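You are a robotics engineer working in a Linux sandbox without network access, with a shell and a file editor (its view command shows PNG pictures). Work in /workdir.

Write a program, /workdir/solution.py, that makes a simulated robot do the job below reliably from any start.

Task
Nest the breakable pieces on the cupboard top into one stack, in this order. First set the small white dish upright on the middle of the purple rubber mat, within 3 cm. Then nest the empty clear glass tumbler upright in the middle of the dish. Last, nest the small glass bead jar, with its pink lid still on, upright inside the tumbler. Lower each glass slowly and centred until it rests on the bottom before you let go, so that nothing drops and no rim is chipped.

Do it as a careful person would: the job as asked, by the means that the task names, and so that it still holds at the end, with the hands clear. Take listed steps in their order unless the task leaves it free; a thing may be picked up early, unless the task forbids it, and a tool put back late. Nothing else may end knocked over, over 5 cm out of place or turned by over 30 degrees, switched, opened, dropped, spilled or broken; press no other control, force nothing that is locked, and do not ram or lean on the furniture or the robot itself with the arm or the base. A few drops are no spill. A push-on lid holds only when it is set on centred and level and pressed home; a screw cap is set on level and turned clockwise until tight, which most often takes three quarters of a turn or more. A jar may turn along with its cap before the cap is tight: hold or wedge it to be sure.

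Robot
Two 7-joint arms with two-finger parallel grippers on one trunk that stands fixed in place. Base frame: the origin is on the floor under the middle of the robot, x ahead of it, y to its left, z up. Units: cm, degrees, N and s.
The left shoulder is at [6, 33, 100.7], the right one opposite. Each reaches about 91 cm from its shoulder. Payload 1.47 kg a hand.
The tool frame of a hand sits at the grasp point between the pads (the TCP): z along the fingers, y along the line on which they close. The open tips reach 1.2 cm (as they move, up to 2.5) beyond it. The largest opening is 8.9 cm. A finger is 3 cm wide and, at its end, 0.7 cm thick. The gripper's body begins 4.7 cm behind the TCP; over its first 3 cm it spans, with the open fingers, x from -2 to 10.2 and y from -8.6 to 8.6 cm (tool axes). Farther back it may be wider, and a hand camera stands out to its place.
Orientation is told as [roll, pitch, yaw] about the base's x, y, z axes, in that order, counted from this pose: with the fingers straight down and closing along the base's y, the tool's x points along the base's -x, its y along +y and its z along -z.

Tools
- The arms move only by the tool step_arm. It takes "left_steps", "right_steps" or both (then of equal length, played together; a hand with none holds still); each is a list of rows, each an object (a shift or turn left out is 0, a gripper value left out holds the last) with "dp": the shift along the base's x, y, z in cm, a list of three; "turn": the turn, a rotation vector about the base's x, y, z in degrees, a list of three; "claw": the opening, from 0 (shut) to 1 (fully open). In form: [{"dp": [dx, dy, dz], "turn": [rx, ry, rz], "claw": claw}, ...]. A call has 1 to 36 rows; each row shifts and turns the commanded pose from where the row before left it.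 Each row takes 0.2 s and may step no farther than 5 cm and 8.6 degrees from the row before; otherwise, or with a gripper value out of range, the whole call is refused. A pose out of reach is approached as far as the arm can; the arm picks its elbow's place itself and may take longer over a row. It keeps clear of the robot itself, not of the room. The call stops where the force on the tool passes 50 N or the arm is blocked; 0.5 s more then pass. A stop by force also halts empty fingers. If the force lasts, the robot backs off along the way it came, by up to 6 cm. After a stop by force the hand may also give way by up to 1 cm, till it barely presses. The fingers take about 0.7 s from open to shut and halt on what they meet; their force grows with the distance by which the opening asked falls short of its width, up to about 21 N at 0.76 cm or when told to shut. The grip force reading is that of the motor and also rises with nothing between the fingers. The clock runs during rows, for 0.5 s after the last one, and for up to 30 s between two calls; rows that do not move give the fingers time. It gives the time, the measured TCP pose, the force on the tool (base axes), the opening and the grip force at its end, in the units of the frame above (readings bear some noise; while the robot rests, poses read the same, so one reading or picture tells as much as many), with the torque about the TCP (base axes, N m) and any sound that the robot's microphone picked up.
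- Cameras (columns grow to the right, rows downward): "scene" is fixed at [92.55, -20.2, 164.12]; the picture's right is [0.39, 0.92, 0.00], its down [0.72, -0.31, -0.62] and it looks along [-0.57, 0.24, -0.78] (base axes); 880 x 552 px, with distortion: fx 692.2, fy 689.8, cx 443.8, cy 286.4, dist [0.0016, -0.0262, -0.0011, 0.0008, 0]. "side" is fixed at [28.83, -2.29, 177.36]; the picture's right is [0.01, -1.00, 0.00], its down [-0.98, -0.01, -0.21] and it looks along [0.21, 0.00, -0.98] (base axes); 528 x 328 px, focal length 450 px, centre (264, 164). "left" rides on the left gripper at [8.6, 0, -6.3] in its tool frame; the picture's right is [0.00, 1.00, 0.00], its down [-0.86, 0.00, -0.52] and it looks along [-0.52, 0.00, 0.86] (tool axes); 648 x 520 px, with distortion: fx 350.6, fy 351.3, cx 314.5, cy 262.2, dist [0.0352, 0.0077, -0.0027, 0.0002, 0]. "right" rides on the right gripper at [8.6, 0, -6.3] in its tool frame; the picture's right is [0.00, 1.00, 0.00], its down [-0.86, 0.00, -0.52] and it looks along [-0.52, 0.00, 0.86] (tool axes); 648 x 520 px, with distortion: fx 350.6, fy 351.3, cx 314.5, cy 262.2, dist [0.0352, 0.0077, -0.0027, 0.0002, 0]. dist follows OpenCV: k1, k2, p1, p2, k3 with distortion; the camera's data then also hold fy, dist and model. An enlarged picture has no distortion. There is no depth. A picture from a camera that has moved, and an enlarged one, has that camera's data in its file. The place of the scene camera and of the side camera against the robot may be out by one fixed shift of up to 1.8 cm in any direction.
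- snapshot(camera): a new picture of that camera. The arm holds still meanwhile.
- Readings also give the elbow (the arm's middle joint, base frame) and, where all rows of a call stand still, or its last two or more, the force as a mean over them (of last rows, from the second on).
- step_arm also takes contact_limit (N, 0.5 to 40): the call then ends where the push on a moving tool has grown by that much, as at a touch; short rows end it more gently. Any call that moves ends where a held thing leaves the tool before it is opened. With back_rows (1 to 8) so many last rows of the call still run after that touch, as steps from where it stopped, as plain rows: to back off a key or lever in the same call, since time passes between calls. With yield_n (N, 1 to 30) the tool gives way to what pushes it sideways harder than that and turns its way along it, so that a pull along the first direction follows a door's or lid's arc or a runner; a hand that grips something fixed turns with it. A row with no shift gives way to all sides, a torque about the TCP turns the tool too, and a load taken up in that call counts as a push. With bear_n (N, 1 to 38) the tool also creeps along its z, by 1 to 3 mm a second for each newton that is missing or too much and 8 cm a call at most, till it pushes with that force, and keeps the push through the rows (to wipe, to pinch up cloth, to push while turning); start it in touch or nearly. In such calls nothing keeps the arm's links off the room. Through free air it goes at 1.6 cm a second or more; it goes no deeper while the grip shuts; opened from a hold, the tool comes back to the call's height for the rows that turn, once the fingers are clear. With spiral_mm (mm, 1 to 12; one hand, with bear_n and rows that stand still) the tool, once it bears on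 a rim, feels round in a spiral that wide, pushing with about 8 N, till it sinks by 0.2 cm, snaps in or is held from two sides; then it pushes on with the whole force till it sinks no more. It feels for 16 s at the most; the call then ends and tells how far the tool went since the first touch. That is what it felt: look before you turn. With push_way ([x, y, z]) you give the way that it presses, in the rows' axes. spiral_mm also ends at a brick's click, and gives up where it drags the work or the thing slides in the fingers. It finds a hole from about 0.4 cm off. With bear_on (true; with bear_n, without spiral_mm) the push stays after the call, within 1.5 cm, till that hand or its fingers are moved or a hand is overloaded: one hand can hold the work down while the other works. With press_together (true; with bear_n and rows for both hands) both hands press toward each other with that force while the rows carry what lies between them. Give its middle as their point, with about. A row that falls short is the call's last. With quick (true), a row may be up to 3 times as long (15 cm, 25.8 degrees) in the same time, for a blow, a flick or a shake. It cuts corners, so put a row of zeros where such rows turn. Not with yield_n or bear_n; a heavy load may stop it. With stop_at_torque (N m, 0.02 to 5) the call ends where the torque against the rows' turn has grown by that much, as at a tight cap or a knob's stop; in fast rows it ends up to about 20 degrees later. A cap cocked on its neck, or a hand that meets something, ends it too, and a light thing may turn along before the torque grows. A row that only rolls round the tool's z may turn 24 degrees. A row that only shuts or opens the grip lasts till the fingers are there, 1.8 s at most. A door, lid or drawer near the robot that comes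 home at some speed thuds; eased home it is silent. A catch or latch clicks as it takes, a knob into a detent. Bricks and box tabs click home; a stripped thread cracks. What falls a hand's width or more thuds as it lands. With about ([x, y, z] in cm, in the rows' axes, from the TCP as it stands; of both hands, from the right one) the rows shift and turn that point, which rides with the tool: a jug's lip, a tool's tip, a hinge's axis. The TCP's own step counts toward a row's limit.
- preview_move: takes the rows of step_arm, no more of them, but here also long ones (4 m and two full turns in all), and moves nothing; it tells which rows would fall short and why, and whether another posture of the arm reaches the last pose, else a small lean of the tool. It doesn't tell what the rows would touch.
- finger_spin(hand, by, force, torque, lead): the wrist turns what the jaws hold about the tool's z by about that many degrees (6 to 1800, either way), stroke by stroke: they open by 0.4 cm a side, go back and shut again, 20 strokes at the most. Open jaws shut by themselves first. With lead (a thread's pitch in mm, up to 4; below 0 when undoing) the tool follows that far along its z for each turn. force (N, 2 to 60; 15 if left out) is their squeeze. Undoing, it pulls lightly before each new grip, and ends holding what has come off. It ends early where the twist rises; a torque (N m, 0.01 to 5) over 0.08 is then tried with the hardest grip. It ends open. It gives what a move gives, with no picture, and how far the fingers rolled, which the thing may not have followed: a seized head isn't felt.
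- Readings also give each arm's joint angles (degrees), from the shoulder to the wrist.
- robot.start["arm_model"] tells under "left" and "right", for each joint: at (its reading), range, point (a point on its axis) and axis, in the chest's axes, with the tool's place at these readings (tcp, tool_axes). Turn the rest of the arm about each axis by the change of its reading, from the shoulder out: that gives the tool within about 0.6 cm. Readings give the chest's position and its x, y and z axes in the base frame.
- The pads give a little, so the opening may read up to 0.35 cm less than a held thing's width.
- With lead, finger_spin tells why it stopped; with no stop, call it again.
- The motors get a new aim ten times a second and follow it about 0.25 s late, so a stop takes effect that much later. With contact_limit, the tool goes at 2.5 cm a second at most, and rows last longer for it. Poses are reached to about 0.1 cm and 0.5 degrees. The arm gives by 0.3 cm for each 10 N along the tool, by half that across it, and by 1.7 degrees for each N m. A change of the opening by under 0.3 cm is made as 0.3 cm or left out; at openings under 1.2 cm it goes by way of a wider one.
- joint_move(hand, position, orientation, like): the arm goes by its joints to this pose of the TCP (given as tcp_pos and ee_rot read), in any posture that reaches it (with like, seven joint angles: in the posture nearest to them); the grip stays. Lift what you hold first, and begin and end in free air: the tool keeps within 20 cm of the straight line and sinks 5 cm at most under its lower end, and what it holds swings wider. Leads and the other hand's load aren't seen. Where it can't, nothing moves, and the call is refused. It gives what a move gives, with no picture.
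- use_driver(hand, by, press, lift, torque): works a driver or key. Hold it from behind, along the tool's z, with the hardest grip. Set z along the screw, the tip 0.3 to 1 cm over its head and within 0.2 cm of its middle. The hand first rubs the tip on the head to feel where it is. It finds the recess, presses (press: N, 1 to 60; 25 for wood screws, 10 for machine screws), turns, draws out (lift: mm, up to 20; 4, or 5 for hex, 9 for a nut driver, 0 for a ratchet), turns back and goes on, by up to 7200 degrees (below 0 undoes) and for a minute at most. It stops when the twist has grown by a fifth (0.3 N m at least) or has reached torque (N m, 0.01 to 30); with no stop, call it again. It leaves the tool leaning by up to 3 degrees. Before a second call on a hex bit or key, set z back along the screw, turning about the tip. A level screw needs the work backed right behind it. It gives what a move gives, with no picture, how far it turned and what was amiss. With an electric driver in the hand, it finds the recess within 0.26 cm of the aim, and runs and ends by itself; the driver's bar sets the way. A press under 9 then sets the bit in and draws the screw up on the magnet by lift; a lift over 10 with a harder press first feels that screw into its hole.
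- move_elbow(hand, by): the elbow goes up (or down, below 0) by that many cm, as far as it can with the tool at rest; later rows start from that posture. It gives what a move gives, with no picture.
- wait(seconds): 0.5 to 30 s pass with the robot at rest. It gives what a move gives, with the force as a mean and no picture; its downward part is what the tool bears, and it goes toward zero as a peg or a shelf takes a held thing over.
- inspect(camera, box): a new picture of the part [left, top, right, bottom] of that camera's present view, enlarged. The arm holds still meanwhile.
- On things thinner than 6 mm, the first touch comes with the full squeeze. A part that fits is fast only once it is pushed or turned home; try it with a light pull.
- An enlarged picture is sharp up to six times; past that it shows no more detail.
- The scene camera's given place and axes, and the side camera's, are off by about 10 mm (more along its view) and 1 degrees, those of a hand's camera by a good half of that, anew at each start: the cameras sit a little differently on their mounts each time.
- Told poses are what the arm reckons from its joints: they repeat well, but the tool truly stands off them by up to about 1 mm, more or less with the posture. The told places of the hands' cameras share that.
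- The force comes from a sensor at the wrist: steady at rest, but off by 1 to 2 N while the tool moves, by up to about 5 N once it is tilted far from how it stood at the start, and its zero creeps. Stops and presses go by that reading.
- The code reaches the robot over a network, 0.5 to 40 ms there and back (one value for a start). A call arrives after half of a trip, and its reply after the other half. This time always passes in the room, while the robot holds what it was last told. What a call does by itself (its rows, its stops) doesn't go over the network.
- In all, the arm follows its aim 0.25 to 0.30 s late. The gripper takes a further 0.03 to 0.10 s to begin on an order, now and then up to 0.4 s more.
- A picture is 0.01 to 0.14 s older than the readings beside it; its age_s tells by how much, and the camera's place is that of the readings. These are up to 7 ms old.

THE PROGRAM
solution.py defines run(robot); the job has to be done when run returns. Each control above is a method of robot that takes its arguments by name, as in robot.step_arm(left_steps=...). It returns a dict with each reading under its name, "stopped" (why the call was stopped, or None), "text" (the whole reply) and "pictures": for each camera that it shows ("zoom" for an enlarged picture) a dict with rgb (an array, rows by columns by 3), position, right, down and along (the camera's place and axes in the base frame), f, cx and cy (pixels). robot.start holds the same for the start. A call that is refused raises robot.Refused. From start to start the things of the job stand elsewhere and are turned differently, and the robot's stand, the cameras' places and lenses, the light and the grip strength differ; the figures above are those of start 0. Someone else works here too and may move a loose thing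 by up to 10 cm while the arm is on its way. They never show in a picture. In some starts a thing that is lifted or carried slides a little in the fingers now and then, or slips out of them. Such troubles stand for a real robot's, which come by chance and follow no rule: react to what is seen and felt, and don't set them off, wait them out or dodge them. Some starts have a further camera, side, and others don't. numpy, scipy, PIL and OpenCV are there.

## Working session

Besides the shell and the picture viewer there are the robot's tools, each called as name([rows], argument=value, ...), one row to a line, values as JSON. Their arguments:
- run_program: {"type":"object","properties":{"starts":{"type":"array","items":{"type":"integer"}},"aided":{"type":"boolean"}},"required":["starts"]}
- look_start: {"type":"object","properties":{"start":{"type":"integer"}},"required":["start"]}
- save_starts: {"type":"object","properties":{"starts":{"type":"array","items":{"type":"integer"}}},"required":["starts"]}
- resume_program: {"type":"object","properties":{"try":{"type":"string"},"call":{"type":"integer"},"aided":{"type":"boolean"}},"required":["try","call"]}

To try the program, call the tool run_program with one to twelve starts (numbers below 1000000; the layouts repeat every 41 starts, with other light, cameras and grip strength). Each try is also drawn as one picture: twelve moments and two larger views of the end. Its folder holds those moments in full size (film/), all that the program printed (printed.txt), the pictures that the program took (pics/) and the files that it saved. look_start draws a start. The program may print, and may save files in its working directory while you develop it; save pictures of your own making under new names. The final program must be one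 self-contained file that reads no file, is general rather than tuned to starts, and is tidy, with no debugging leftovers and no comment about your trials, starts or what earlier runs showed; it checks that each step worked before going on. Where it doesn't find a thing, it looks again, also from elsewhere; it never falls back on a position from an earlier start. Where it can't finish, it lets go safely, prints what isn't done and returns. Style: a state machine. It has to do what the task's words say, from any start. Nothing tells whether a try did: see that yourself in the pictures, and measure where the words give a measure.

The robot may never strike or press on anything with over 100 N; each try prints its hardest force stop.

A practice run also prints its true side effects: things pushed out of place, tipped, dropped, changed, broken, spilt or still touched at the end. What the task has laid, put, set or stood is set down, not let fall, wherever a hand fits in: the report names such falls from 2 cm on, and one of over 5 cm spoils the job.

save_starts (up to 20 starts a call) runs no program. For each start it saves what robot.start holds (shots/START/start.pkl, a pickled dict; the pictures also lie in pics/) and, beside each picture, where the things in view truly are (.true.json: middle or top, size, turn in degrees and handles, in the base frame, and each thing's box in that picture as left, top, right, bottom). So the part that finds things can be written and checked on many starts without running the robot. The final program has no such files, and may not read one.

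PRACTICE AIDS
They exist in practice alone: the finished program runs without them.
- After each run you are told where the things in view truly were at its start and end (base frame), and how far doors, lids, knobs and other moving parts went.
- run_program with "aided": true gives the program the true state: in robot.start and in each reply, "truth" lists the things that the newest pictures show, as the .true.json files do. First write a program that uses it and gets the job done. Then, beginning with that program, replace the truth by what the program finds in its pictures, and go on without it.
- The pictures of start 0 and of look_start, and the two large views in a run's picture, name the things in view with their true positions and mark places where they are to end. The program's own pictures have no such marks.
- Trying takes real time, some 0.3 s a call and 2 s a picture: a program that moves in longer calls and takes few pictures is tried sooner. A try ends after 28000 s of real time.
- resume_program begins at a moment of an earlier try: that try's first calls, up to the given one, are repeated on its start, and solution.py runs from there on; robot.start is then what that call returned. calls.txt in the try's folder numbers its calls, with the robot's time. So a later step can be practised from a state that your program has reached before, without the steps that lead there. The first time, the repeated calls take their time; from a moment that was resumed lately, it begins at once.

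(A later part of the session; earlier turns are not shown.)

```bash
cd /workdir; cat dev/src/a_head.py dev/src/b_view.py
```

```text
"""Nest a dish, a tumbler and a bead jar into one stack on the purple mat.

A state machine (class Job) drives the work.  The hand cameras are first
calibrated on the mat.  Each piece is then found by its round rim, taken with a
grasp that is planned for reach and clearance, checked in the fingers, centred
over what lies below it and lowered until its weight has left the hand.
Lengths are in cm, angles in degrees unless a name says otherwise.
"""
from copy import copy
from dataclasses import dataclass
from functools import cached_property
from itertools import product

import cv2
import numpy as np
from scipy import ndimage
from scipy.optimize import least_squares
from scipy.spatial.transform import Rotation

UP = np.array([0.0, 0.0, 1.0])
TOOL_DOWN = np.diag([-1.0, 1.0, -1.0])
FULL_OPENING = 8.89
PAD_CORNER = (-1.45, 1.0)   # x and z, in the tool frame, of the open pads' corner that is farthest from the camera

CUPBOARD_HEIGHT = 82.0
CUPBOARD_DEPTH = 50.0
MAT_HALF = np.array([11.3, 7.6])
MAT_HEIGHT = CUPBOARD_HEIGHT + 0.15


class Setback(Exception):
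    """A step did not work out; the state machine decides how to go on."""


class NoWay(Setback):
    """No pose that would serve can be got to; nothing has moved."""


@dataclass(frozen=True)
class Kind:
    """Shape of a round, upright thing."""
    name: str
    radius: float        # at its widest
    height: float
    circles: tuple       # (radius, depth under the top) of the circles that outline its top part
    floor: float = 0.0   # how far above its foot the next piece rests in it
    weight: float = 0.0  # N
    grip: float = 0.0    # opening of the fingers that hold it
    gape: float = 0.0    # opening of the fingers that go round it
    shows_through: tuple = ()   # further circles that show through its wall

    @property
    def ring(self):
        return self.circles[0][0]


DISH = Kind("dish", 5.55, 3.55, ((5.5, 0.0),), floor=1.1, weight=1.5, grip=0.66, gape=3.0)
TUMBLER = Kind("tumbler", 4.0, 9.25, ((3.89, 0.0),), floor=1.2, weight=2.9, grip=7.88, gape=FULL_OPENING,
               shows_through=((3.3, 8.2),))
JAR = Kind("jar", 3.0, 9.65, ((2.44, 0.0), (2.5, 1.8)), weight=1.3, grip=5.03, gape=7.0)
BOTTLE = Kind("bottle", 3.6, 21.8, ((1.5, 0.0), (1.5, 1.5)))
PIECES = (DISH, TUMBLER, JAR)
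BELOW = {TUMBLER: DISH, JAR: TUMBLER}


# ---------------------------------------------------------------- geometry

def unit(vector):
    return vector / np.linalg.norm(vector, axis=-1, keepdims=True)


def turn(rotation_vector):
    """Rotation matrices from rotation vectors in radians."""
    return Rotation.from_rotvec(rotation_vector).as_matrix()


def turn_between(first, second):
    """Rotation vectors in radians that take the first axes to the second."""
    return Rotation.from_matrix(second @ np.swapaxes(first, -1, -2)).as_rotvec()


def heading(angle):
    """Level unit vectors at the given angles from the base's x."""
    angle = np.radians(angle)
    return np.stack([np.cos(angle), np.sin(angle), np.zeros_like(angle)], axis=-1)


def bearing(vector):
    return np.degrees(np.arctan2(vector[..., 1], vector[..., 0]))


def tool_axes(azimuth, lean, roll=0.0):
    """Fingers that lean from straight down toward an azimuth; at roll 0 the camera rides on top."""
    angles = np.stack(np.broadcast_arrays(azimuth, np.negative(lean), np.add(roll, 180.0)), axis=-1)
    return Rotation.from_euler("ZYZ", angles, degrees=True).as_matrix() @ TOOL_DOWN


def spins(step):
    """Turns about the vertical, all round."""
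    return turn(np.radians(np.arange(0.0, 360.0, step))[:, None] * UP)


def righted(axes, load):
    """The tool axes nearest to these with which a load stands upright."""
    return Rotation.align_vectors(UP, axes @ load.axis)[0].as_matrix() @ axes


def combinations(*values):
    """One array for each list of values, together running through all combinations."""
    return np.array(list(product(*values)), dtype=float).T


def ring_spokes(axis, count):
    """Evenly spaced unit vectors at right angles to an axis that does not run along y."""
    first = unit(np.cross(axis, [0.0, 1.0, 0.0]))
    angles = np.linspace(0.0, 2 * np.pi, count, endpoint=False)[:, None]
    return np.cos(angles) * first + np.sin(angles) * np.cross(axis, first)


@dataclass
class Thing:
    """A round thing, placed by the middle of its top and its upward axis."""
    kind: Kind
    top: np.ndarray
    axis: np.ndarray

    @property
    def foot(self):
        return self.top - self.kind.height * self.axis

    @property
    def rim(self):
        return self.top + self.kind.ring * ring_spokes(self.axis, 16)

    def apart(self, place):
        """The level distance from the middle of its top to a place."""
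        return np.linalg.norm(self.top[:2] - place[:2])

    def moved(self, position, axes):
        """The thing, given in a frame, as seen from where that frame has this pose."""
        return Thing(self.kind, position + axes @ self.top, axes @ self.axis)

    def within(self, position, axes):
        """The thing in the frame that has this pose."""
        return Thing(self.kind, (self.top - position) @ axes, self.axis @ axes)


def standing(kind, place, height):
    """An upright thing whose foot is at this place and height."""
    return Thing(kind, np.array([place[0], place[1], height + kind.height]), UP)


def nested(kind, base):
    """A thing that stands in the middle of another."""
    return standing(kind, base.top, base.foot[2] + base.kind.floor)


# ---------------------------------------------------------------- pictures

class View:
    """A picture with its camera; mount corrects the camera's told turn and place."""

    def __init__(self, picture, mount=np.zeros(6)):
        self.picture = picture
        told = Rotation.from_matrix(np.array([picture[k] for k in ("right", "down", "along")]).T).as_matrix()
        self.axes = told @ turn(mount[:3])
        self.position = np.asarray(picture["position"], float) + told @ mount[3:]
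        self.focal = np.array([picture["f"], picture.get("fy", picture["f"])], float)
        self.centre = np.array([picture["cx"], picture["cy"]], float) - 0.5
        self.dist = np.asarray(picture.get("dist", np.zeros(5)), float)
        self.size = np.array(picture["rgb"].shape[1::-1])

    def within(self, position, axes):
        """The view in the frame that has this pose."""
        view = copy(self)
        view.position, view.axes = (self.position - position) @ axes, axes.T @ self.axes
        return view

    def project(self, points):
        """Pixels of points; points that are out of sight land far outside the picture."""
        local = (points - self.position) @ self.axes
        depth = np.maximum(local[..., 2], 1e-3)
        x, y = local[..., 0] / depth, local[..., 1] / depth
        k1, k2, p1, p2, k3 = self.dist
        r2 = np.minimum(x * x + y * y, 2.0)
        gain = 1 + r2 * (k1 + r2 * (k2 + r2 * k3))
        bent = np.stack([x * gain + 2 * p1 * x * y + p2 * (r2 + 2 * x * x),
                         y * gain + 2 * p2 * x * y + p1 * (r2 + 2 * y * y)], axis=-1)
        return np.where(r2[..., None] < 2.0, bent * self.focal + self.centre, -1e3)

    def inside(self, pixels, border=3):
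        return np.all((pixels >= border) & (pixels < self.size - 1 - border), axis=-1)

    def local_rays(self, pixels):
        """Rays through pixels, in the camera's own axes."""
        bent = ((pixels - self.centre) / self.focal).reshape(-1, 1, 2)
        flat = cv2.undistortPoints(bent, np.eye(3), self.dist).reshape(-1, 2)
        return np.column_stack([flat, np.ones(len(flat))])

    def on_level(self, local_rays, height):
        """Where rays meet a level plane."""
        rays = local_rays @ self.axes.T
        return self.position + rays * ((height - self.position[2]) / np.minimum(rays[:, 2:], -1e-3))

    def sample(self, image, points):
        """Values of an image at a 2-D array of points, and which of them are in the picture."""
        pixels = self.project(points).astype(np.float32)
        return cv2.remap(image, pixels, None, cv2.INTER_LINEAR, borderMode=cv2.BORDER_REPLICATE), self.inside(pixels)

    def pixel_size(self, point):
        return np.linalg.norm(point - self.position) / self.focal[0]

    @cached_property
    def logs(self):
        """Logarithms of the colour channels, counted from the picture's white."""
        logs = np.log(cv2.GaussianBlur(self.picture["rgb"].astype(np.float32), (0, 0), 0.7) + 8.0)
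        coarse = logs[::4, ::4].reshape(-1, 3)
        level = coarse.mean(axis=1)
        bright = coarse[(level >= np.percentile(level, 60)) & (np.ptp(coarse, axis=1) < 0.35)]
        return logs - np.median(bright if len(bright) else coarse, axis=0)

    @cached_property
    def burnt(self):
        """From 0 to 1, how near each colour channel is to being overexposed."""
        return np.clip((cv2.GaussianBlur(self.picture["rgb"].astype(np.float32), (0, 0), 0.7) - 245.0) / 7.0, 0, 1)

    @cached_property
    def shade(self):
        return self.logs.mean(axis=2)

    @cached_property
    def tints(self):
        """Red and blue against green."""
        logs = cv2.GaussianBlur(self.logs, (0, 0), 0.8)
        return logs[..., 0] - logs[..., 1], logs[..., 2] - logs[..., 1]

    @cached_property
    def purple(self):
        red, blue = self.tints
        return (red > 0.14) & (blue > 0.3) & (blue > red + 0.03) & (self.shade > -2.0)

    @cached_property
    def pink(self):
        """From 0 to 1, how well each pixel matches the jar's lid, which turns pale where its red is overexposed."""
        red, blue = self.tints
        plain = np.clip((red - 0.08) / 0.16, 0, 1) * np.clip((red - blue - 0.04) / 0.08, 0, 1)
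        pale = np.clip((red - 0.02) / 0.08, 0, 1) * self.burnt[..., 0] * (1 - self.burnt[..., 1])
        possible = np.clip((blue + 0.06) / 0.06, 0, 1) * (red < 0.8) * (self.shade > -1.9)
        return (np.maximum(plain, pale) * possible).astype(np.float32)

    @cached_property
    def yellow(self):
        """From 0 to 1, how well each pixel matches the bottle's cap."""
        red, blue = self.tints
        return (np.clip((-blue - 0.3) / 0.4, 0, 1) * (red > 0.0) * (red < 0.45)).astype(np.float32)


def level_grid(centre, half, cell, height):
    """Points of a level square, indexed by x and y."""
    steps = np.arange(-half, half + cell / 2, cell)
    return np.stack(np.broadcast_arrays(centre[0] + steps[:, None], centre[1] + steps[None, :], height), axis=-1)


# ---------------------------------------------------------------- the mat and the cameras' mounts

def mat_outline(view):
    """Rays, in the camera's axes, to the mat's edge where it lies against the bright cupboard."""
    mask = cv2.morphologyEx(view.purple.astype(np.uint8), cv2.MORPH_OPEN, np.ones((5, 5), np.uint8))
    contours = cv2.findContours(mask, cv2.RETR_EXTERNAL, cv2.CHAIN_APPROX_NONE)[0]
    contour = max(contours, key=cv2.contourArea, default=None)
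    pixel = view.pixel_size(np.append(view.position[:2], MAT_HEIGHT))
    if contour is None or cv2.contourArea(contour) * pixel ** 2 < 25:
        return np.zeros((0, 3))
    pixels = contour[:, 0].astype(float)
    along = unit(np.roll(pixels, -4, axis=0) - np.roll(pixels, 4, axis=0) + 1e-6)
    outward = np.column_stack([-along[:, 1], along[:, 0]])
    steps = np.arange(-5.0, 5.1, 0.5)
    probes = (pixels[:, None] + steps[None, :, None] * outward[:, None]).astype(np.float32)
    green = cv2.remap(np.exp(view.logs[..., 1]), probes, None, cv2.INTER_LINEAR)
    low, high = green[:, :3].mean(axis=1), green[:, -3:].mean(axis=1)
    share = np.clip((green - low[:, None]) / np.maximum(high - low, 1e-3)[:, None], -0.3, 1.3)
    crossing = np.argmax(share > 0.5, axis=1).clip(1)
    before, after = share[np.arange(len(share)), crossing - 1], share[np.arange(len(share)), crossing]
    offset = steps[crossing] - 0.5 * (after - 0.5) / np.maximum(after - before, 1e-3)
    good = (high > 1.6 * low) & (np.abs(offset) < 3) & view.inside(pixels, 7)
    edge = (pixels + offset[:, None] * outward)[good]
    return view.local_rays(edge[::max(1, len(edge) // 150)]) if len(edge) >= 40 else np.zeros((0, 3))


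def mat_axes(mat):
    """The directions of the long and the short sides of the mat, which is [x, y, turn]."""
    return heading(np.array([mat[2], mat[2] + 90.0]))


def mat_distance(points, mat):
    """Signed distance of points from the edge of the mat."""
    return np.max(np.abs((points[..., :2] - mat[:2]) @ mat_axes(mat)[:, :2].T) - MAT_HALF, axis=-1)


def mat_points(mat):
    """Points of a coarse grid that spans the mat with a margin."""
    shares = combinations((-1.15, 0.0, 1.15), (-1.15, 0.0, 1.15)).T
    return np.append(mat[:2], MAT_HEIGHT) + shares * MAT_HALF @ mat_axes(mat)


def mat_edge(view):
    return view.on_level(mat_outline(view), MAT_HEIGHT)


def marked_sides(edge, mat):
    """Which of the mat's two short and two long sides the points of an edge mark; none, unless most of them fit."""
    beyond = ((edge[:, :2] - mat[:2]) @ mat_axes(mat)[:, :2].T)[..., None] * [-1, 1] - MAT_HALF[:, None]
    distance = beyond.max(axis=(1, 2), keepdims=True)
    counts = np.sum((beyond == distance) & (np.abs(distance) < 0.7), axis=0)
    return (counts >= 10) & (counts.sum() > 0.6 * len(edge))


def find_mat(edge):
    """The mat as [x, y, turn], or None unless these points show enough of its edge to fix its middle."""
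    if len(edge) < 30:
        return None
    (x, y), _, angle = cv2.minAreaRect(edge[:, :2].astype(np.float32))
    fits = [least_squares(lambda mat: mat_distance(edge, mat), [x, y, angle + quarter], loss="cauchy", f_scale=0.3)
            for quarter in (0.0, 90.0)]
    mat = min(fits, key=lambda fit: fit.cost).x
    return mat if marked_sides(edge, mat).sum() >= 3 else None


def pad_outline(views):
    """Rays, in a hand camera's axes, to the inner edges of the open fingers, which are black in all of its pictures."""
    black = np.max([view.shade for view in views], axis=0) < -1.0
    middle = black.shape[1] // 2
    pixels = [(middle + side * (np.argmax(black[row, middle::side]) - 0.5), row) for side in (-1, 1)
              for row in range(len(black) // 2, len(black), 3) if black[row, middle::side].any()]
    if len(pixels) < 20:
        raise Setback("the fingers do not show in the pictures")
    return views[0].local_rays(np.array(pixels))


def pad_distance(view, local_rays):
    """Signed distance from the open pads' edge at which rays, of a view in the tool frame, meet the pads' planes."""
    rays = local_rays @ view.axes.T
    points = view.position + rays * (np.sign(rays[:, 1:2]) * FULL_OPENING / 2 - view.position[1]) / rays[:, 1:2]
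    return np.maximum(PAD_CORNER[0] - points[:, 0], points[:, 2] - PAD_CORNER[1])


def fit_mount(views, last_pose, mat):
    """The mount that makes a hand camera's views agree on the mat, far off, and on the pads, close by.

    Gives the mount, the mat and the worst misfit.
    """
    outlines = [(view.picture, mat_outline(view)) for view in views]
    outlines = [(picture, rays) for picture, rays in outlines if len(rays)]
    if len(outlines) < 2:
        raise Setback("there are too few views of the mat")
    pads, spread = pad_outline(views), np.array([0.012] * 3 + [0.7] * 3)

    def misfits(values):
        on_mat = [mat_distance(View(picture, values[:6]).on_level(rays, MAT_HEIGHT), values[6:])
                  for picture, rays in outlines]
        return on_mat + [pad_distance(View(views[-1].picture, values[:6]).within(*last_pose), pads)]

    values = np.concatenate([np.zeros(6), mat])
    for scale in (1.0, 0.25, 0.08):
        values = least_squares(lambda v: np.concatenate(misfits(v) + [0.3 * scale * v[:6] / spread]), values,
                               x_scale=np.append(spread, [1, 1, 3]), loss="cauchy", f_scale=scale).x
    return values[:6], values[6:], max(np.median(np.abs(misfit)) for misfit in misfits(values))


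# ---------------------------------------------------------------- the cupboard and the wall

EDGE_CELL = 0.3


def level_edges(view, centre):
    """Places and normal directions of the edges in a picture, laid onto the cupboard top, without the fingers."""
    grid = level_grid(centre, 75.0, EDGE_CELL, CUPBOARD_HEIGHT)
    shade, seen = view.sample(view.shade, grid)
    on_mat = view.sample(view.purple.astype(np.uint8), grid)[0].astype(bool)
    usable = ndimage.binary_erosion(seen & ~on_mat, iterations=3)
    by_black = ndimage.minimum_filter(ndimage.maximum_filter(shade, 5), 17) < -1.2
    lit = ndimage.maximum_filter(shade, 7) > -0.6
    slopes = [ndimage.gaussian_filter(shade, 1.0, order=order) for order in ((0, 1), (1, 0))]
    edges = cv2.Canny(*[np.clip(2000 * slope, -3e4, 3e4).astype(np.int16) for slope in slopes], 8, 20, L2gradient=True)
    keep = (edges > 0) & usable & lit & ~by_black
    return grid[keep], np.degrees(np.arctan2(slopes[0][keep], slopes[1][keep]))


def line_lengths(points, normals, angle, offsets):
    """How long a stretch of edge, darker on its far side, lies along each line with this normal and these offsets."""
    points = points[np.abs((normals - angle) % 360 - 180) < 12]
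    along = np.round(points @ heading(angle + 90.0) / 1.5).astype(int)
    across = np.round((points @ heading(angle) - offsets[0]) / (offsets[1] - offsets[0])).astype(int)
    keep = (across >= 0) & (across < len(offsets))
    hits = np.zeros((len(offsets), 301), bool)
    hits[across[keep], along[keep].clip(-150, 150) + 150] = True
    unbroken = ndimage.binary_opening(ndimage.maximum_filter1d(hits, 2, axis=0), np.ones((1, 4), bool))
    return ndimage.maximum_filter1d(np.clip(1.5 * unbroken.sum(axis=1) - 6.0, 0, 35), 9)


def find_wall(views, mat, shoulders):
    """The wall as (direction of its normal, offset), by the back and front edges of the cupboard top; or None."""
    edges = [level_edges(view, mat) for view in views]
    middle, offsets, angles = np.append(mat[:2], 0.0), np.arange(0.0, CUPBOARD_DEPTH + 0.1, 0.5), np.arange(360.0)
    back = np.array([sum(line_lengths(points - middle, normals, angle, offsets) for points, normals in edges)
                     for angle in angles])
    front = np.roll(back, 180, axis=0)[:, ::-1]
    nearest = np.maximum(np.max(heading(angles) @ (shoulders - middle).T, axis=1) + 10.0, 5.0)
    allowed = (offsets > nearest[:, None]) & (offsets < CUPBOARD_DEPTH - 3.0)
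    score = ndimage.uniform_filter(allowed * np.sqrt(back * front), (3, 5), mode=("wrap", "constant"))
    row, column = np.unravel_index(score.argmax(), score.shape)
    return (angles[row], offsets[column] + middle @ heading(angles[row])) if score.max() > 25.0 else None


def refine_wall(views, mat, wall):
    """The wall, set onto the dark seam that runs between it and the cupboard top."""
    points, normals = (np.concatenate(parts) for parts in zip(*[level_edges(view, mat) for view in views]))
    points = points[np.abs((normals - wall[0]) % 360 - 180) < 20]
    middle, normal = np.append(mat[:2], 0.0), heading(wall[0])
    pivot = middle + (wall[1] - middle @ normal) * normal
    turns, shifts = combinations(np.arange(-3.0, 3.1, 0.25), np.arange(-3.5, 3.0, 0.1))
    directions = heading(wall[0] + turns)
    offsets = directions @ pivot + shifts
    votes = np.sum(np.abs(points @ directions.T - offsets) < 0.25, axis=0)
    return (wall[0] + turns[votes.argmax()], offsets[votes.argmax()] + 0.25) if votes.max() > 80 else wall
```

```bash
cd /workdir; cat dev/src/d_arm.py
```

```text
# ---------------------------------------------------------------- the arms' model

CAMERA_PLACE = np.array([8.6, 0.0, -6.3])
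CAMERA_AXES = np.array([[0.0, 1.0, 0.0], [-0.8564, 0.0, -0.5164], [-0.5164, 0.0, 0.8564]]).T
CAMERA_FIELD = np.array([0.85, 0.69])
PALM_SPHERES = np.array(
    [[0, y, -6.7, 2.2] for y in (-3, -1, 1, 3)] + [[0, y, -10, 3.0] for y in (-2.2, 2.2)]
    + [[0, y, -13.3, 3.7] for y in (-1.4, 1.4)] + [[0, 0, -17, 4.0], [0, 0, -21, 4.2], [0, 0, -25, 4.8]]
    + [[-4.2, 0, -9.8, 2.7], [0, 5, -16.5, 1.3], [0, -5, -16.5, 1.3], [6, 0, -10.2, 1.2], [9.2, 0, -8.1, 1.9]])


def tip_reach(opening):
    """How far the finger tips reach beyond the TCP; they swing on links 5.5 cm long."""
    return np.sqrt(5.5 ** 2 - (opening / 2 - 0.9) ** 2) - 3.0


def finger_spheres(opening):
    """Rows of [x, y, z, radius] in the tool frame that cover both fingers and their links."""
    face, tip = opening / 2, tip_reach(opening)
    bend = np.array([np.interp(opening, [0, 1.8, 6.1, 8.9], along)
                     for along in ([5.4, 6, 7.7, 8.6], [-3.9, -4.2, -5.5, -6.7])])
    knuckle = np.array([face + 1.0, tip - 4.5])
    one = [[x, face + 0.35, tip - back, 0.42] for x in (-1.15, -0.4, 0.4, 1.15) for back in (0.35, 1.1, 1.9, 2.7, 3.5)]
    one += [[0, face + 0.7, tip - back, 0.7] for back in (1.5, 2.5)]
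    one += [[x, *knuckle, 1.0] for x in (-0.6, 0.6)]
    one += [[0, *(knuckle + share * (bend - [0.8, 0] - knuckle)), 1.0] for share in (0.5, 1.0)]
    return np.concatenate([one, np.array(one) * [1, -1, 1, 1]])


def load_spheres(thing):
    """Rows of [x, y, z, radius] that cover a thing."""
    kind = thing.kind
    size = min(kind.radius, kind.height) / 2.5
    heights = np.linspace(0.8 * size, kind.height - 0.8 * size, int(kind.height / size))
    rims = (kind.radius - 0.9 * size) * ring_spokes(thing.axis, int(2 * np.pi * kind.radius / size / 1.5))
    centres = (thing.foot + heights[:, None, None] * thing.axis + np.vstack([rims, np.zeros(3)])).reshape(-1, 3)
    return np.column_stack([centres, np.full(len(centres), size)])


def carried(spheres, position, axes):
    """Centres and radii of spheres that ride with the tool."""
    return position[..., None, :] + spheres[:, :3] @ np.swapaxes(axes, -1, -2), spheres[:, 3]


class Chain:
    """One arm's kinematics, for many postures at once; joint angles are in radians."""

    def __init__(self, start, side):
        model = start["arm_model"][side]
        chest, origin = np.array(start["chest axes"]).T, np.array(start["chest position"])
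        self.reference, self.limits = np.radians(model["at"]), np.radians(model["range"])
        self.points = np.array(model["point"]) @ chest.T + origin
        self.axes = unit(np.array(model["axis"]) @ chest.T)
        self.crosses = np.cross(np.eye(3), self.axes[:, None])
        self.tcp = chest @ model["tcp"] + origin
        self.tool = Rotation.from_matrix(chest @ np.array(model["tool_axes"]).T).as_matrix()
        self.shoulder = self.points[0]
        self.span = np.linalg.norm(self.points[3] - self.shoulder) + np.linalg.norm(self.points[5] - self.points[3])

    def forward(self, joints):
        """The tool's position and axes, and a point and the direction of each joint's axis."""
        rotation, shift = np.eye(3) * np.ones(joints.shape[:-1] + (1, 1)), np.zeros(joints.shape[:-1] + (3,))
        points, axes = [], []
        for index, cross in enumerate(self.crosses):
            points.append(shift + rotation @ self.points[index])
            axes.append(rotation @ self.axes[index])
            angle = (joints[..., index] - self.reference[index])[..., None, None]
            rotation = rotation @ (np.eye(3) + np.sin(angle) * cross + (1 - np.cos(angle)) * (cross @ cross))
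            shift = points[-1] - rotation @ self.points[index]
        return shift + rotation @ self.tcp, rotation @ self.tool, np.stack(points, -2), np.stack(axes, -2)

    def ready(self, azimuth):
        """The folded posture, elbow up and camera on top, that faces an azimuth."""
        joints = np.radians([0.0, -35.0, 0.0, 125.0, 0.0, 70.0, 0.0]) * np.ones(np.shape(azimuth) + (1,))
        joints[..., 0] = np.radians(azimuth) * np.sign(self.axes[0, 2])
        return joints

    def follow(self, joints, position, axes, steps):
        """Postures (N, steps, 7) on straight ways to N poses by the least joint motion, and how far they miss."""
        begin, begin_axes = self.forward(joints)[:2]
        swing = turn_between(begin_axes, axes)
        postures, miss = [], np.zeros(len(joints))
        for share in np.arange(1, steps + 1) / steps:
            goal, goal_axes = begin + share * (position - begin), turn(share * swing) @ begin_axes
            for _ in range(8 if share == 1 else 3):
                at, at_axes, points, directions = self.forward(joints)
                twist = 0.5 * np.cross(at_axes, goal_axes, axis=-2).sum(axis=-1)
                error = np.concatenate([(goal - at) / 50, twist], axis=-1)
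                columns = np.concatenate([np.cross(directions, at[:, None] - points) / 50, directions], axis=-1)
                damped = np.swapaxes(columns, 1, 2) @ columns + 3e-4 * np.eye(6)
                change = columns @ np.linalg.solve(damped, error[..., None])
                joints = joints + np.clip(change[..., 0], -0.3, 0.3)
            postures.append(joints)
            miss = np.maximum(miss, 50 * np.linalg.norm(error, axis=-1) * (1.0 if share == 1 else 0.1))
        return np.stack(postures, axis=1), miss

    def solve(self, position, axes):
        """Postures for N poses, reached from the ready posture, and how far they miss."""
        postures, miss = self.follow(self.ready(bearing(position - self.shoulder)), position, axes, 6)
        return postures[:, -1], miss

    def leeway(self, joints):
        """By how many degrees the joint that is nearest to a limit can still turn."""
        return np.degrees(np.minimum(joints - self.limits[:, 0], self.limits[:, 1] - joints)).min(axis=-1)

    def strain(self, joints):
        """A cost for nearing a joint's limit, the full stretch or a far backward lean; infinite past the first two."""
        points, leeway = self.forward(joints)[2], self.leeway(joints)
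        slack = self.span - np.linalg.norm(points[..., 5, :] - self.shoulder, axis=-1)
        cost = 2.0 * np.clip(1 - slack / 3.0, 0, None) ** 2 + 2.0 * np.clip(1 - leeway / 25.0, 0, None) ** 2
        cost += np.clip(-np.degrees(joints[..., 1]) / 20.0 - 2.5, 0, None) ** 2
        return np.where((slack > 0.3) & (leeway > 4.0), cost, np.inf)

    def limb_spheres(self, joints):
        """Centres and radii of spheres that cover the arm from its elbow, which bulges outward, to its wrist."""
        _, _, points, directions = self.forward(joints)
        elbow, wrist, flange = points[..., 3, :], points[..., 5, :], points[..., 6, :]
        back = directions[..., 4, :] * np.sign(np.sum(directions[..., 4, :] * (elbow - wrist), axis=-1, keepdims=True))
        outward = directions[..., 3, :] * np.sign(self.shoulder[1])
        centres = [elbow - outward, elbow + 7.5 * outward, wrist + 25 * back + 7.5 * outward, wrist + 25 * back,
                   wrist + 16 * back, wrist + 8 * back, wrist, (wrist + flange) / 2]
        return np.stack(centres, axis=-2), np.array([6.5, 5.3, 5.3, 6.0, 6.5, 7.0, 7.5, 5.5])


def thing_gaps(thing, centres, radii):
    """How far spheres are from a thing, taken as a solid cylinder."""
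    offset = centres - (thing.top + thing.foot) / 2
    along = offset @ thing.axis
    outside = np.stack([np.linalg.norm(offset - along[..., None] * thing.axis, axis=-1) - thing.kind.radius,
                        np.abs(along) - thing.kind.height / 2], axis=-1)
    return np.linalg.norm(np.maximum(outside, 0), axis=-1) + np.minimum(outside.max(axis=-1), 0) - radii


def crowding(gaps, wanted):
    """A cost that grows as gaps fall under the wanted ones."""
    return 6.0 * np.sum(np.clip(1 - gaps / wanted, 0, None) ** 2, axis=-1)
```

```bash
cd /workdir; cat dev/src/e_hand.py
```

```text
# ---------------------------------------------------------------- moving a hand

ACROSS_PADS = np.array([0.0, 1.0, 0.0])
SLIDES = combinations(np.arange(0.0, 2.1, 0.2), np.arange(-0.6, 0.7, 0.2), range(-15, 16, 3)).T   # down, aside, swing
FINE_SLIDES = combinations((-0.1, 0.0, 0.1), (-0.1, 0.0, 0.1), (-1.5, 0.0, 1.5)).T


def fits_grip(opening, kind):
    return abs(opening - kind.grip) < 0.45


class Hand:
    """One arm with its gripper and camera."""

    def __init__(self, robot, side, readings):
        self.robot, self.side, self.readings = robot, side, readings
        self.chain = Chain(robot.start, side)
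        self.mount = np.zeros(6)
        self.load = None    # the held thing, in the tool frame
        self.likeness = None

    def read(self, name):
        return np.array(self.readings[f"{self.side}_{name}"], float)

    @property
    def pose(self):
        turned = Rotation.from_euler("xyz", self.read("ee_rot"), degrees=True).as_matrix()
        return self.read("tcp_pos"), turned @ TOOL_DOWN

    @property
    def joints(self):
        return np.radians(self.read("joint angles"))

    @property
    def opening(self):
        return float(self.read("width"))

    def is_at(self, position, axes, distance, angle):
        here, here_axes = self.pose
        swing = np.degrees(np.linalg.norm(turn_between(here_axes, axes)))
        return np.linalg.norm(here - position) < distance and swing < angle

    def spheres(self, opening=None):
        """Rows of [x, y, z, radius] in the tool frame that cover the hand."""
        return np.vstack([PALM_SPHERES, finger_spheres(self.opening if opening is None else opening)])

    @property
    def blinds(self):
        """Spheres in the tool frame that hide things from the hand's camera."""
        fingers = finger_spheres(self.opening)
        return fingers if self.load is None else np.vstack([fingers, load_spheres(self.load)])

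    def call(self, control, **arguments):
        """Use a control of the robot; gives why it stopped, or None."""
        reply = getattr(self.robot, control)(**arguments)
        self.readings.update(reply)
        return reply["stopped"]

    def play(self, rows, **options):
        return self.call("step_arm", **{f"{self.side}_steps": rows}, **options)

    def glide(self, position, axes, pace=3.0, **options):
        """Go straight to a pose, easing in and out at up to pace cm a row; gives why it stopped, or None."""
        here, here_axes = self.pose
        shift, swing = position - here, np.degrees(turn_between(here_axes, axes))
        count = 1.5 * max(np.linalg.norm(shift) / pace, np.linalg.norm(swing) / min(2.0 * pace, 8.0))
        calls = int(count // 33) + 1
        shares = np.linspace(0, 1, int(count / calls) + 2)
        shares = np.diff(shares ** 2 * (3 - 2 * shares)) / calls
        rows = [{"dp": (share * shift).tolist(), "turn": (share * swing).tolist()} for share in shares] + [{}] * 2
        for _ in range(calls):
            stopped = self.play(rows, **options)
            if stopped:
                return stopped
        return None

    def go(self, position, axes, pace=3.0, **options):
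        """Glide to a pose and make sure that the hand is there."""
        for _ in range(2):
            stopped = self.glide(position, axes, pace, **options)
            if stopped:
                raise Setback(f"the {self.side} hand was stopped: {stopped}")
            if self.is_at(position, axes, 0.3, 1.5):
                return
        raise Setback(f"the {self.side} hand fell short of its pose")

    def can_pass(self, poses):
        """Whether the robot itself finds straight ways through these poses within its reach and clear of itself."""
        poses = [self.pose] + list(poses)
        rows = [{"dp": (after - before).tolist(), "turn": np.degrees(turn_between(before_axes, after_axes)).tolist()}
                for (before, before_axes), (after, after_axes) in zip(poses, poses[1:])]
        return "fall short" not in self.robot.preview_move(**{f"{self.side}_steps": rows})["text"]

    def set_opening(self, opening, rows=1):
        """Bring the fingers to an opening, evenly over some rows."""
        openings = [each for each in np.linspace(self.opening, opening, rows + 1)[1:-1] if each > 1.3] + [opening]
        self.play([{"claw": float(np.clip(each / FULL_OPENING, 0, 1))} for each in openings] + [{}] * 2)

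    def creep(self, shift, pace, limit):
        """Shift at pace cm a row, ending early once the push on the tool grows by limit N; gives whether it did."""
        count = int(np.linalg.norm(shift) / pace) + 1
        for first in range(0, count, 34):
            if self.play([{"dp": (shift / count).tolist()}] * min(34, count - first) + [{}] * 2, contact_limit=limit):
                return True
        return False

    def force(self):
        """The force on the resting tool, as a mean."""
        self.call("wait", seconds=0.6)
        return self.read("force")

    def look(self):
        return View(self.robot.snapshot(camera=self.side)["pictures"][self.side], self.mount)

    def holds(self):
        return self.load is not None and fits_grip(self.opening, self.load.kind)

    def check_hold(self):
        if not self.holds():
            raise Setback(f"the {self.load.kind.name} has slipped out of the fingers")

    def take(self, thing):
        """Note how a thing that has just been gripped, and still stands, lies in the hand and looks there."""
        if not fits_grip(self.opening, thing.kind):
            raise Setback(f"the fingers closed to {self.opening:.1f} cm, not on the {thing.kind.name}")
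        self.load = thing.within(*self.pose)
        if thing.kind is not DISH:
            self.load.top[1] = 0.0
        self.note_likeness(self.look())

    def note_likeness(self, view):
        fingers = finger_spheres(self.opening)
        self.likeness = Likeness(view.within(*self.pose), self.load, (fingers[:, :3], fingers[:, 3]))

    def regard_load(self, view):
        """See whether the load has clearly sunk or swung between the pads, and note how it lies now."""
        self.check_hold()
        down, seen = unit(-self.pose[1][2] * [1, 0, 1]), view.within(*self.pose)

        def best_of(slides):
            shifts = slides[:, :2] @ [down, np.cross(ACROSS_PADS, down)]
            turns = turn(np.radians(slides[:, 2:]) * ACROSS_PADS)
            scores = self.likeness.match(seen, shifts, turns) - np.abs(slides) @ [0.0, 0.1, 0.01]
            best = scores.argmax()
            return scores[best], slides[best], self.load.moved(shifts[best], turns[best])

        still = best_of(np.zeros((1, 3)))[0]
        score, slide, load = best_of(best_of(SLIDES)[1] + FINE_SLIDES)
        slid = score > max(still + 0.2, 0.35) and np.any(np.abs(slide) > [0.25, 0.25, 2.0])
        if slid:
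            print(f"The {load.kind.name} has slid in the fingers.")
            self.load = load
        self.note_likeness(view)
        return slid


# ---------------------------------------------------------------- planning

LEAST_GAP = 0.25
CLEAR_HEIGHT = 108.0    # a TCP this high is above all that stands on the cupboard
LIFT = 3.5              # of a carried piece's foot above the cupboard top
HOVER = 2.0             # and above the rim that it is to go into


class Room:
    """What is known of the surroundings, and the planning of poses and ways in them."""

    def __init__(self, hands):
        self.hands = hands
        self.wall = None    # (direction of its normal, offset)
        self.mat = None     # [x, y, turn]
        self.things = {}    # by kind; a held thing is its hand's load instead
        self.overviews = []

    def other(self, hand):
        return next(other for other in self.hands if other is not hand)

    def place_wall(self, views):
        """Find the wall anew, from these overviews and all earlier ones."""
        self.overviews += views
        shoulders = np.array([hand.chain.shoulder for hand in self.hands])
        self.wall = find_wall(self.overviews, self.mat, shoulders) or self.wall

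    def wall_gap(self, points):
        return self.wall[1] - points @ heading(self.wall[0])

    def settled(self, kind, place):
        """A thing as it would stand at a place: in the piece that goes below it, on the mat or on the bare top."""
        base = self.things.get(BELOW.get(kind))
        if base is not None and base.apart(place) < base.kind.radius:
            return standing(kind, place, base.foot[2] + base.kind.floor)
        return standing(kind, place, MAT_HEIGHT if mat_distance(place, self.mat) < 0 else CUPBOARD_HEIGHT)

    def holders(self, thing):
        """The kinds of the pieces that a piece stands in, or hangs over."""
        lower = PIECES[:PIECES.index(thing.kind)]
        return tuple(kind for kind in lower if kind in self.things and self.things[kind].apart(thing.top) < kind.radius)

    def headroom(self, thing):
        """How far a piece has to rise to be clear of the cupboard top and of the pieces that it stands in."""
        levels = [CUPBOARD_HEIGHT + LIFT] + [self.things[kind].top[2] + HOVER for kind in self.holders(thing)]
        return max(levels) - thing.foot[2]

    def sees_mat(self, hand, view):
        """Whether a hand's newest picture shows the mat: enough to find it anew, or a corner's sides in place.

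        The outline of what the hand holds is left out.
        """
        edge, (centres, radii) = mat_edge(view), carried(hand.blinds, *hand.pose)
        edge = edge[~hidden(view.position, edge, centres, radii + 0.7)]
        mat = find_mat(edge)
        self.mat = self.mat if mat is None else mat
        return marked_sides(edge, self.mat).any(axis=1).all()

    def locate(self, view, kind, spheres):
        """A thing as a picture shows it: where it was, else in the piece that goes below it or wherever it is found."""
        known, base = self.things.get(kind), self.things.get(BELOW.get(kind))
        if known is not None:
            sighting = fit_outline(view, known, spheres)
            if sighting.sure or sighting.in_sight < 0.35:
                return sighting.thing if sighting.sure else None
        places = [] if base is None else [base.top]
        taller = [other for other in self.things.values() if other.kind.height > kind.height + 3.0]
        found = search(view, kind, *((self.mat, 65.0) if known is None else (known.top, 16.0)), spheres, taller)
        if found and 0.0 < self.wall_gap(found.thing.top) < CUPBOARD_DEPTH:
            places.append(found.thing.top)
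        sightings = [fit_outline(view, self.settled(kind, place), spheres) for place in places]
        best = max(sightings, key=lambda sighting: sighting.support, default=None)
        return best.thing if best and best.support >= 0.5 else None

    def observe(self, hand, view):
        """Bring the known places up to date from a hand's newest picture; gives the kinds that it shows."""
        spheres, seen = carried(hand.blinds, *hand.pose), set()
        for kind in PIECES + (BOTTLE,):
            thing = None if hand.load and hand.load.kind is kind else self.locate(view, kind, spheres)
            if thing is not None:
                self.things[kind] = thing
                seen.add(kind)
        return seen

    def gaps(self, hand, joints, opening, load=None, touched=()):
        """Gaps (..., G) from an arm in these postures to what is around, and the G gaps that are wanted.

        The fingers and the load are meant to come close to the touched kinds of things.
        """
        position, axes = hand.chain.forward(joints)[:2]
        tool, tool_radii = carried(hand.spheres(opening), position, axes)
        limb, limb_radii = hand.chain.limb_spheres(joints)
        arm, radii = np.concatenate([limb, tool], axis=-2), np.append(limb_radii, tool_radii)
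        bulk = len(limb_radii) + len(PALM_SPHERES)
        found = [(arm[..., 2] - radii - CUPBOARD_HEIGHT, 1.2), (self.wall_gap(arm) - radii, 3.5)]
        idle = self.other(hand)
        idle_parts = carried(PALM_SPHERES, *idle.pose), idle.chain.limb_spheres(idle.joints)
        for centres, sizes in idle_parts:
            apart = np.linalg.norm(arm[..., :bulk, None, :] - centres, axis=-1) - sizes - radii[:bulk, None]
            found.append((apart.min(axis=-1) - 1.0, 5.0))
        for kind, thing in self.things.items():
            gaps = thing_gaps(thing, arm, radii)
            found.append((gaps[..., :bulk], 0.8) if kind in touched else (gaps, 4.0 if kind is BOTTLE else 2.5))
        if load is not None:
            centres, sizes = carried(load_spheres(load), position, axes)
            found.append((self.wall_gap(centres) - sizes, 3.0))
            found += [(thing_gaps(thing, centres, sizes), 2.0)
                      for kind, thing in self.things.items() if kind not in touched]
        return np.stack([gaps.min(axis=-1) for gaps, _ in found], axis=-1), np.array([wanted for _, wanted in found])

    def pose_costs(self, hand, position, axes, opening, load=None, touched=()):
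        """How awkward each of N poses is; infinite where it is out of reach or not clear."""
        joints, miss = hand.chain.solve(position, axes)
        gaps, wanted = self.gaps(hand, joints, opening, load, touched)
        cost = hand.chain.strain(joints) + crowding(gaps, wanted)
        return np.where((miss < 0.15) & np.all(gaps > LEAST_GAP, axis=-1), cost, np.inf)

    def route(self, hand, position, axes, leeway):
        """Poses that lead a hand to a pose on a short, low and clear way that leaves the joints this leeway; or None."""
        here, here_axes = hand.pose
        rise, pull = combinations((0, 2, 4, 6, 8, 10, 12, 15, 19, 25), (0, 5, 12, 22))
        level = min(here[2], position[2]) + rise
        vias = [np.column_stack([end[:2] - pull[:, None] * heading(bearing(end - hand.chain.shoulder))[:2],
                                 np.maximum(end[2], level)]) for end in (here, position)]
        legs = [(vias[0], here_axes, 5), (vias[1], axes, 16), (np.tile(position, (len(rise), 1)), axes, 5)]
        joints, last, costs = np.tile(hand.joints, (len(rise), 1)), here, 0.0
        least = np.minimum(self.gaps(hand, hand.joints, hand.opening, hand.load)[0] - 0.1, LEAST_GAP)
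        for goal, goal_axes, steps in legs:
            postures, miss = hand.chain.follow(joints, goal, np.tile(goal_axes, (len(rise), 1, 1)), steps)
            gaps, wanted = self.gaps(hand, postures, hand.opening, hand.load)
            length, strain = np.linalg.norm(goal - last, axis=-1), hand.chain.strain(postures)
            cost = length * (0.05 + np.mean(crowding(gaps, wanted) + 0.1 * strain.clip(0, 50), axis=1))
            sound = (miss < 0.15) & np.all(gaps > least, axis=(1, 2))
            sound &= hand.chain.leeway(postures[:, 1:]).min(axis=1) > leeway
            joints, last, costs = postures[:, -1], goal, costs + np.where(sound, cost, np.inf)
        for index in np.argsort(costs)[:3]:
            poses = [(goal[index], goal_axes) for goal, goal_axes, _ in legs]
            if np.isfinite(costs[index]) and hand.can_pass(poses):
                return poses
        return None

    def travel(self, hand, positions, axes, costs):
        """Take a hand to the cheapest of these poses that it can get to; gives that pose's index.

        Ways well within the joints' limits come first; last, the arm is left to get round a limit with its elbow.
        """
        costs = costs + 0.3 * np.linalg.norm(turn_between(hand.pose[1], axes), axis=-1)
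        ranking = np.argsort(costs)[:np.isfinite(costs).sum()]
        best, others = list(ranking[:5]), list(ranking[5:65:5])
        for leeway, index in [*product([30.0], best), *product([4.0, -np.inf], best + others)]:
            poses = self.route(hand, positions[index], axes[index], leeway)
            if poses:
                for pose in poses:
                    if not hand.is_at(*pose, 0.25, 1.15):
                        hand.go(*pose, 4.5 if hand.load is None else 2.5)
                return index
        raise NoWay(f"no clear way for the {hand.side} hand")

    def face(self, hand, azimuth):
        """Swing a raised, empty hand into the ready posture that faces as near to an azimuth as is clear."""
        azimuths = azimuth + np.arange(-60.0, 61.0, 4.0)
        goals = hand.chain.ready(azimuths)
        sweeps = hand.joints + np.linspace(0, 1, 13)[1:, None] * (goals - hand.joints)[:, None]
        gaps, wanted = self.gaps(hand, sweeps, hand.opening)
        goal = goals[np.argmin(crowding(gaps, wanted + 5.0).max(axis=1) + 0.01 * np.abs(azimuths - azimuth))]
        position, axes = hand.chain.forward(goal)[:2]
        angles = Rotation.from_matrix(axes @ TOOL_DOWN).as_euler("xyz", degrees=True)
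        stopped = hand.call("joint_move", hand=hand.side, position=position.tolist(), orientation=angles.tolist(),
                            like=np.degrees(goal).tolist())
        if stopped:
            raise Setback(f"the {hand.side} hand was stopped: {stopped}")

    def fold(self, hand):
        """Draw a hand back to a ready pose, by about the way that it faces now; with no way there, just raise it."""
        (here, here_axes), turns = hand.pose, np.arange(-40.0, 41.0, 8.0)
        positions, axes = hand.chain.forward(hand.chain.ready(bearing(here - hand.chain.shoulder) + turns))[:2]
        costs = self.pose_costs(hand, positions, axes, hand.opening, hand.load) + 0.02 * np.abs(turns)
        try:
            self.travel(hand, positions, axes, costs)
        except NoWay:
            hand.go(here + max(CLEAR_HEIGHT + 4.0 - here[2], 0.0) * UP, here_axes, contact_limit=6.0)

    def views(self, hand, points, stances, distance=34.0):
        """Pictures of some points by a raised, empty hand: one for each stance (leans, rolls) that it can get to."""
        for stance in stances:
            axes = tool_axes(bearing(points.mean(axis=0) - hand.chain.shoulder), *combinations(*stance))
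            try:
                self.travel(hand, *self.viewpoints(hand, points, axes, distance, CLEAR_HEIGHT))
            except NoWay:
                continue
            yield hand.look()

    def park(self, hand):
        """Swing a raised, empty hand out of the other's way."""
        self.face(hand, 12.0 * np.sign(hand.chain.shoulder[1]))

    def viewpoints(self, hand, points, axes, distance, lowest):
        """Poses with any of these tool axes from which the hand's camera sees the points, and their costs."""
        which, across, down, stretch = combinations(range(len(axes)), (-0.5, -0.25, 0, 0.25, 0.5),
                                                    (-0.42, -0.28, -0.14, 0, 0.15), (0.85, 1.0, 1.25, 1.6))
        axes = np.asarray(axes)[which.astype(int)]
        sight = unit(np.einsum("nij,nj->ni", axes @ CAMERA_AXES, np.column_stack([across, down, np.ones(len(down))])))
        positions = points.mean(axis=0) - (distance * stretch)[:, None] * sight - axes @ CAMERA_PLACE
        costs = self.pose_costs(hand, positions, axes, hand.opening, hand.load)
        costs += 8.0 * unseen_share(points, positions, axes, hand.blinds)
        costs += 2.0 * (across ** 2 + (down + 0.1) ** 2) + 1.5 * np.abs(np.log(stretch)) + 2.0 * (1 + sight[:, 2])
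        return positions, axes, np.where(positions[:, 2] > lowest, costs, np.inf)


def unseen_share(points, positions, axes, blinds):
    """For each pose of a hand, the share of the points that is hidden from its camera or out of its picture."""
    eyes = positions + axes @ CAMERA_PLACE
    local = (points - eyes[:, None]) @ axes @ CAMERA_AXES
    outside = np.any(np.abs(local[..., :2]) > CAMERA_FIELD * local[..., 2:], axis=-1)
    return np.mean(outside | hidden(eyes, points, *carried(blinds, positions, axes)), axis=1)
```

```bash
cd /workdir; cat dev/src/f_grasp.py
```

```text
# ---------------------------------------------------------------- grasps

HALF_FINGER = 1.5
DISH_FLARE = 22.0
STANDOFF = 10.0     # back from the grasp, to look


@dataclass
class Grasps:
    """Ways to hold a piece: the TCP's place from the middle of its top, the tool's axes and its way in."""
    offsets: np.ndarray
    axes: np.ndarray
    entries: np.ndarray
    costs: np.ndarray


def dish_grasps():
    """Pinches of the flared wall, 2 cm deep, with the fingers swung sideways along it by more or less."""
    roll, swing = combinations((90, -90), np.radians([0, 15, -15, 30, -30, 45, -45]))
    square = tool_axes(0.0, DISH_FLARE, roll)
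    along, down = square[..., 0], square[..., 2]
    deepest = tip_reach(DISH.grip) * np.cos(swing) + HALF_FINGER * np.abs(np.sin(swing))
    offsets = [DISH.grip / 2 - DISH.ring, 0, 0] + (2.0 - deepest)[:, None] * down - 0.8 * np.sin(swing)[:, None] * along
    return Grasps(offsets, square @ turn(swing[:, None] * [0, 1, 0]), down, 3.0 * np.abs(swing))


def tumbler_grasps():
    """Grips across the mouth, as deep as the palm allows."""
    lean, roll = combinations(np.radians(np.arange(0, 61, 10)), (0, 180))
    axes = tool_axes(0.0, np.degrees(lean), roll)
    depth = np.minimum(2.4, TUMBLER.radius * (1.05 - np.sin(lean)) / np.cos(lean))
    return Grasps(-depth[:, None] * UP, axes, axes[..., 2], 2.0 * lean ** 2 + (roll > 0) * (0.7 + 2.0 * lean))


def jar_grasps():
    """Grips of the lid that keep the fingers' lowest corners above the tumbler's rim in the end."""
    lean, roll = combinations(np.radians(np.arange(0, 61, 10)), (0, 180))
    axes = tool_axes(0.0, np.degrees(lean), roll)
    corner = tip_reach(JAR.grip) * axes[..., 2] + HALF_FINGER * np.cross([0, 1, 0], axes[..., 2])
    behind = np.minimum(0.5 / np.tan(2 * lean + 1e-6), HALF_FINGER)
    offsets = -1.3 * UP - behind[:, None] * [1, 0, 0] - corner
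    return Grasps(offsets, axes, axes[..., 2], 2.5 * lean ** 2 + (roll > 0) * (0.7 + 2.0 * lean))


GRASPS = {DISH: dish_grasps(), TUMBLER: tumbler_grasps(), JAR: jar_grasps()}


def rated_grasps(room, hand, thing, goal, tried):
    """The grasps from all sides, at what they cost a hand to take the thing and to set it at its goal.

    Grasps near a pose that has been tried before cost more.
    """
    kind, plain, turns = thing.kind, GRASPS[thing.kind], spins(10.0)
    offsets, entries = (np.einsum("sij,gj->gsi", turns, each).reshape(-1, 3) for each in (plain.offsets, plain.entries))
    axes = (turns @ plain.axes[:, None]).reshape(-1, 3, 3)

    def costs_at(piece, shift=0.0):
        return room.pose_costs(hand, piece.top + offsets + shift, axes, kind.gape, touched=(kind, *room.holders(piece)))

    take = costs_at(thing) + 0.3 * (costs_at(thing, room.headroom(thing) * UP) + costs_at(thing, -STANDOFF * entries))
    take += 4.0 * unseen_share(thing.rim, thing.top + offsets - STANDOFF * entries, axes, finger_spheres(kind.gape))
    for old_position, old_axes in tried:
        near = np.linalg.norm(thing.top + offsets - old_position, axis=-1) < 3.0
        take += 1.5 * near * (np.linalg.norm(turn_between(old_axes, axes), axis=-1) < 0.5)
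    put = (costs_at(goal) + 0.3 * costs_at(goal, STANDOFF * UP)).reshape(-1, len(turns)).min(axis=1)
    return Grasps(offsets, axes, entries, take + np.repeat(put + plain.costs, len(turns)))
```

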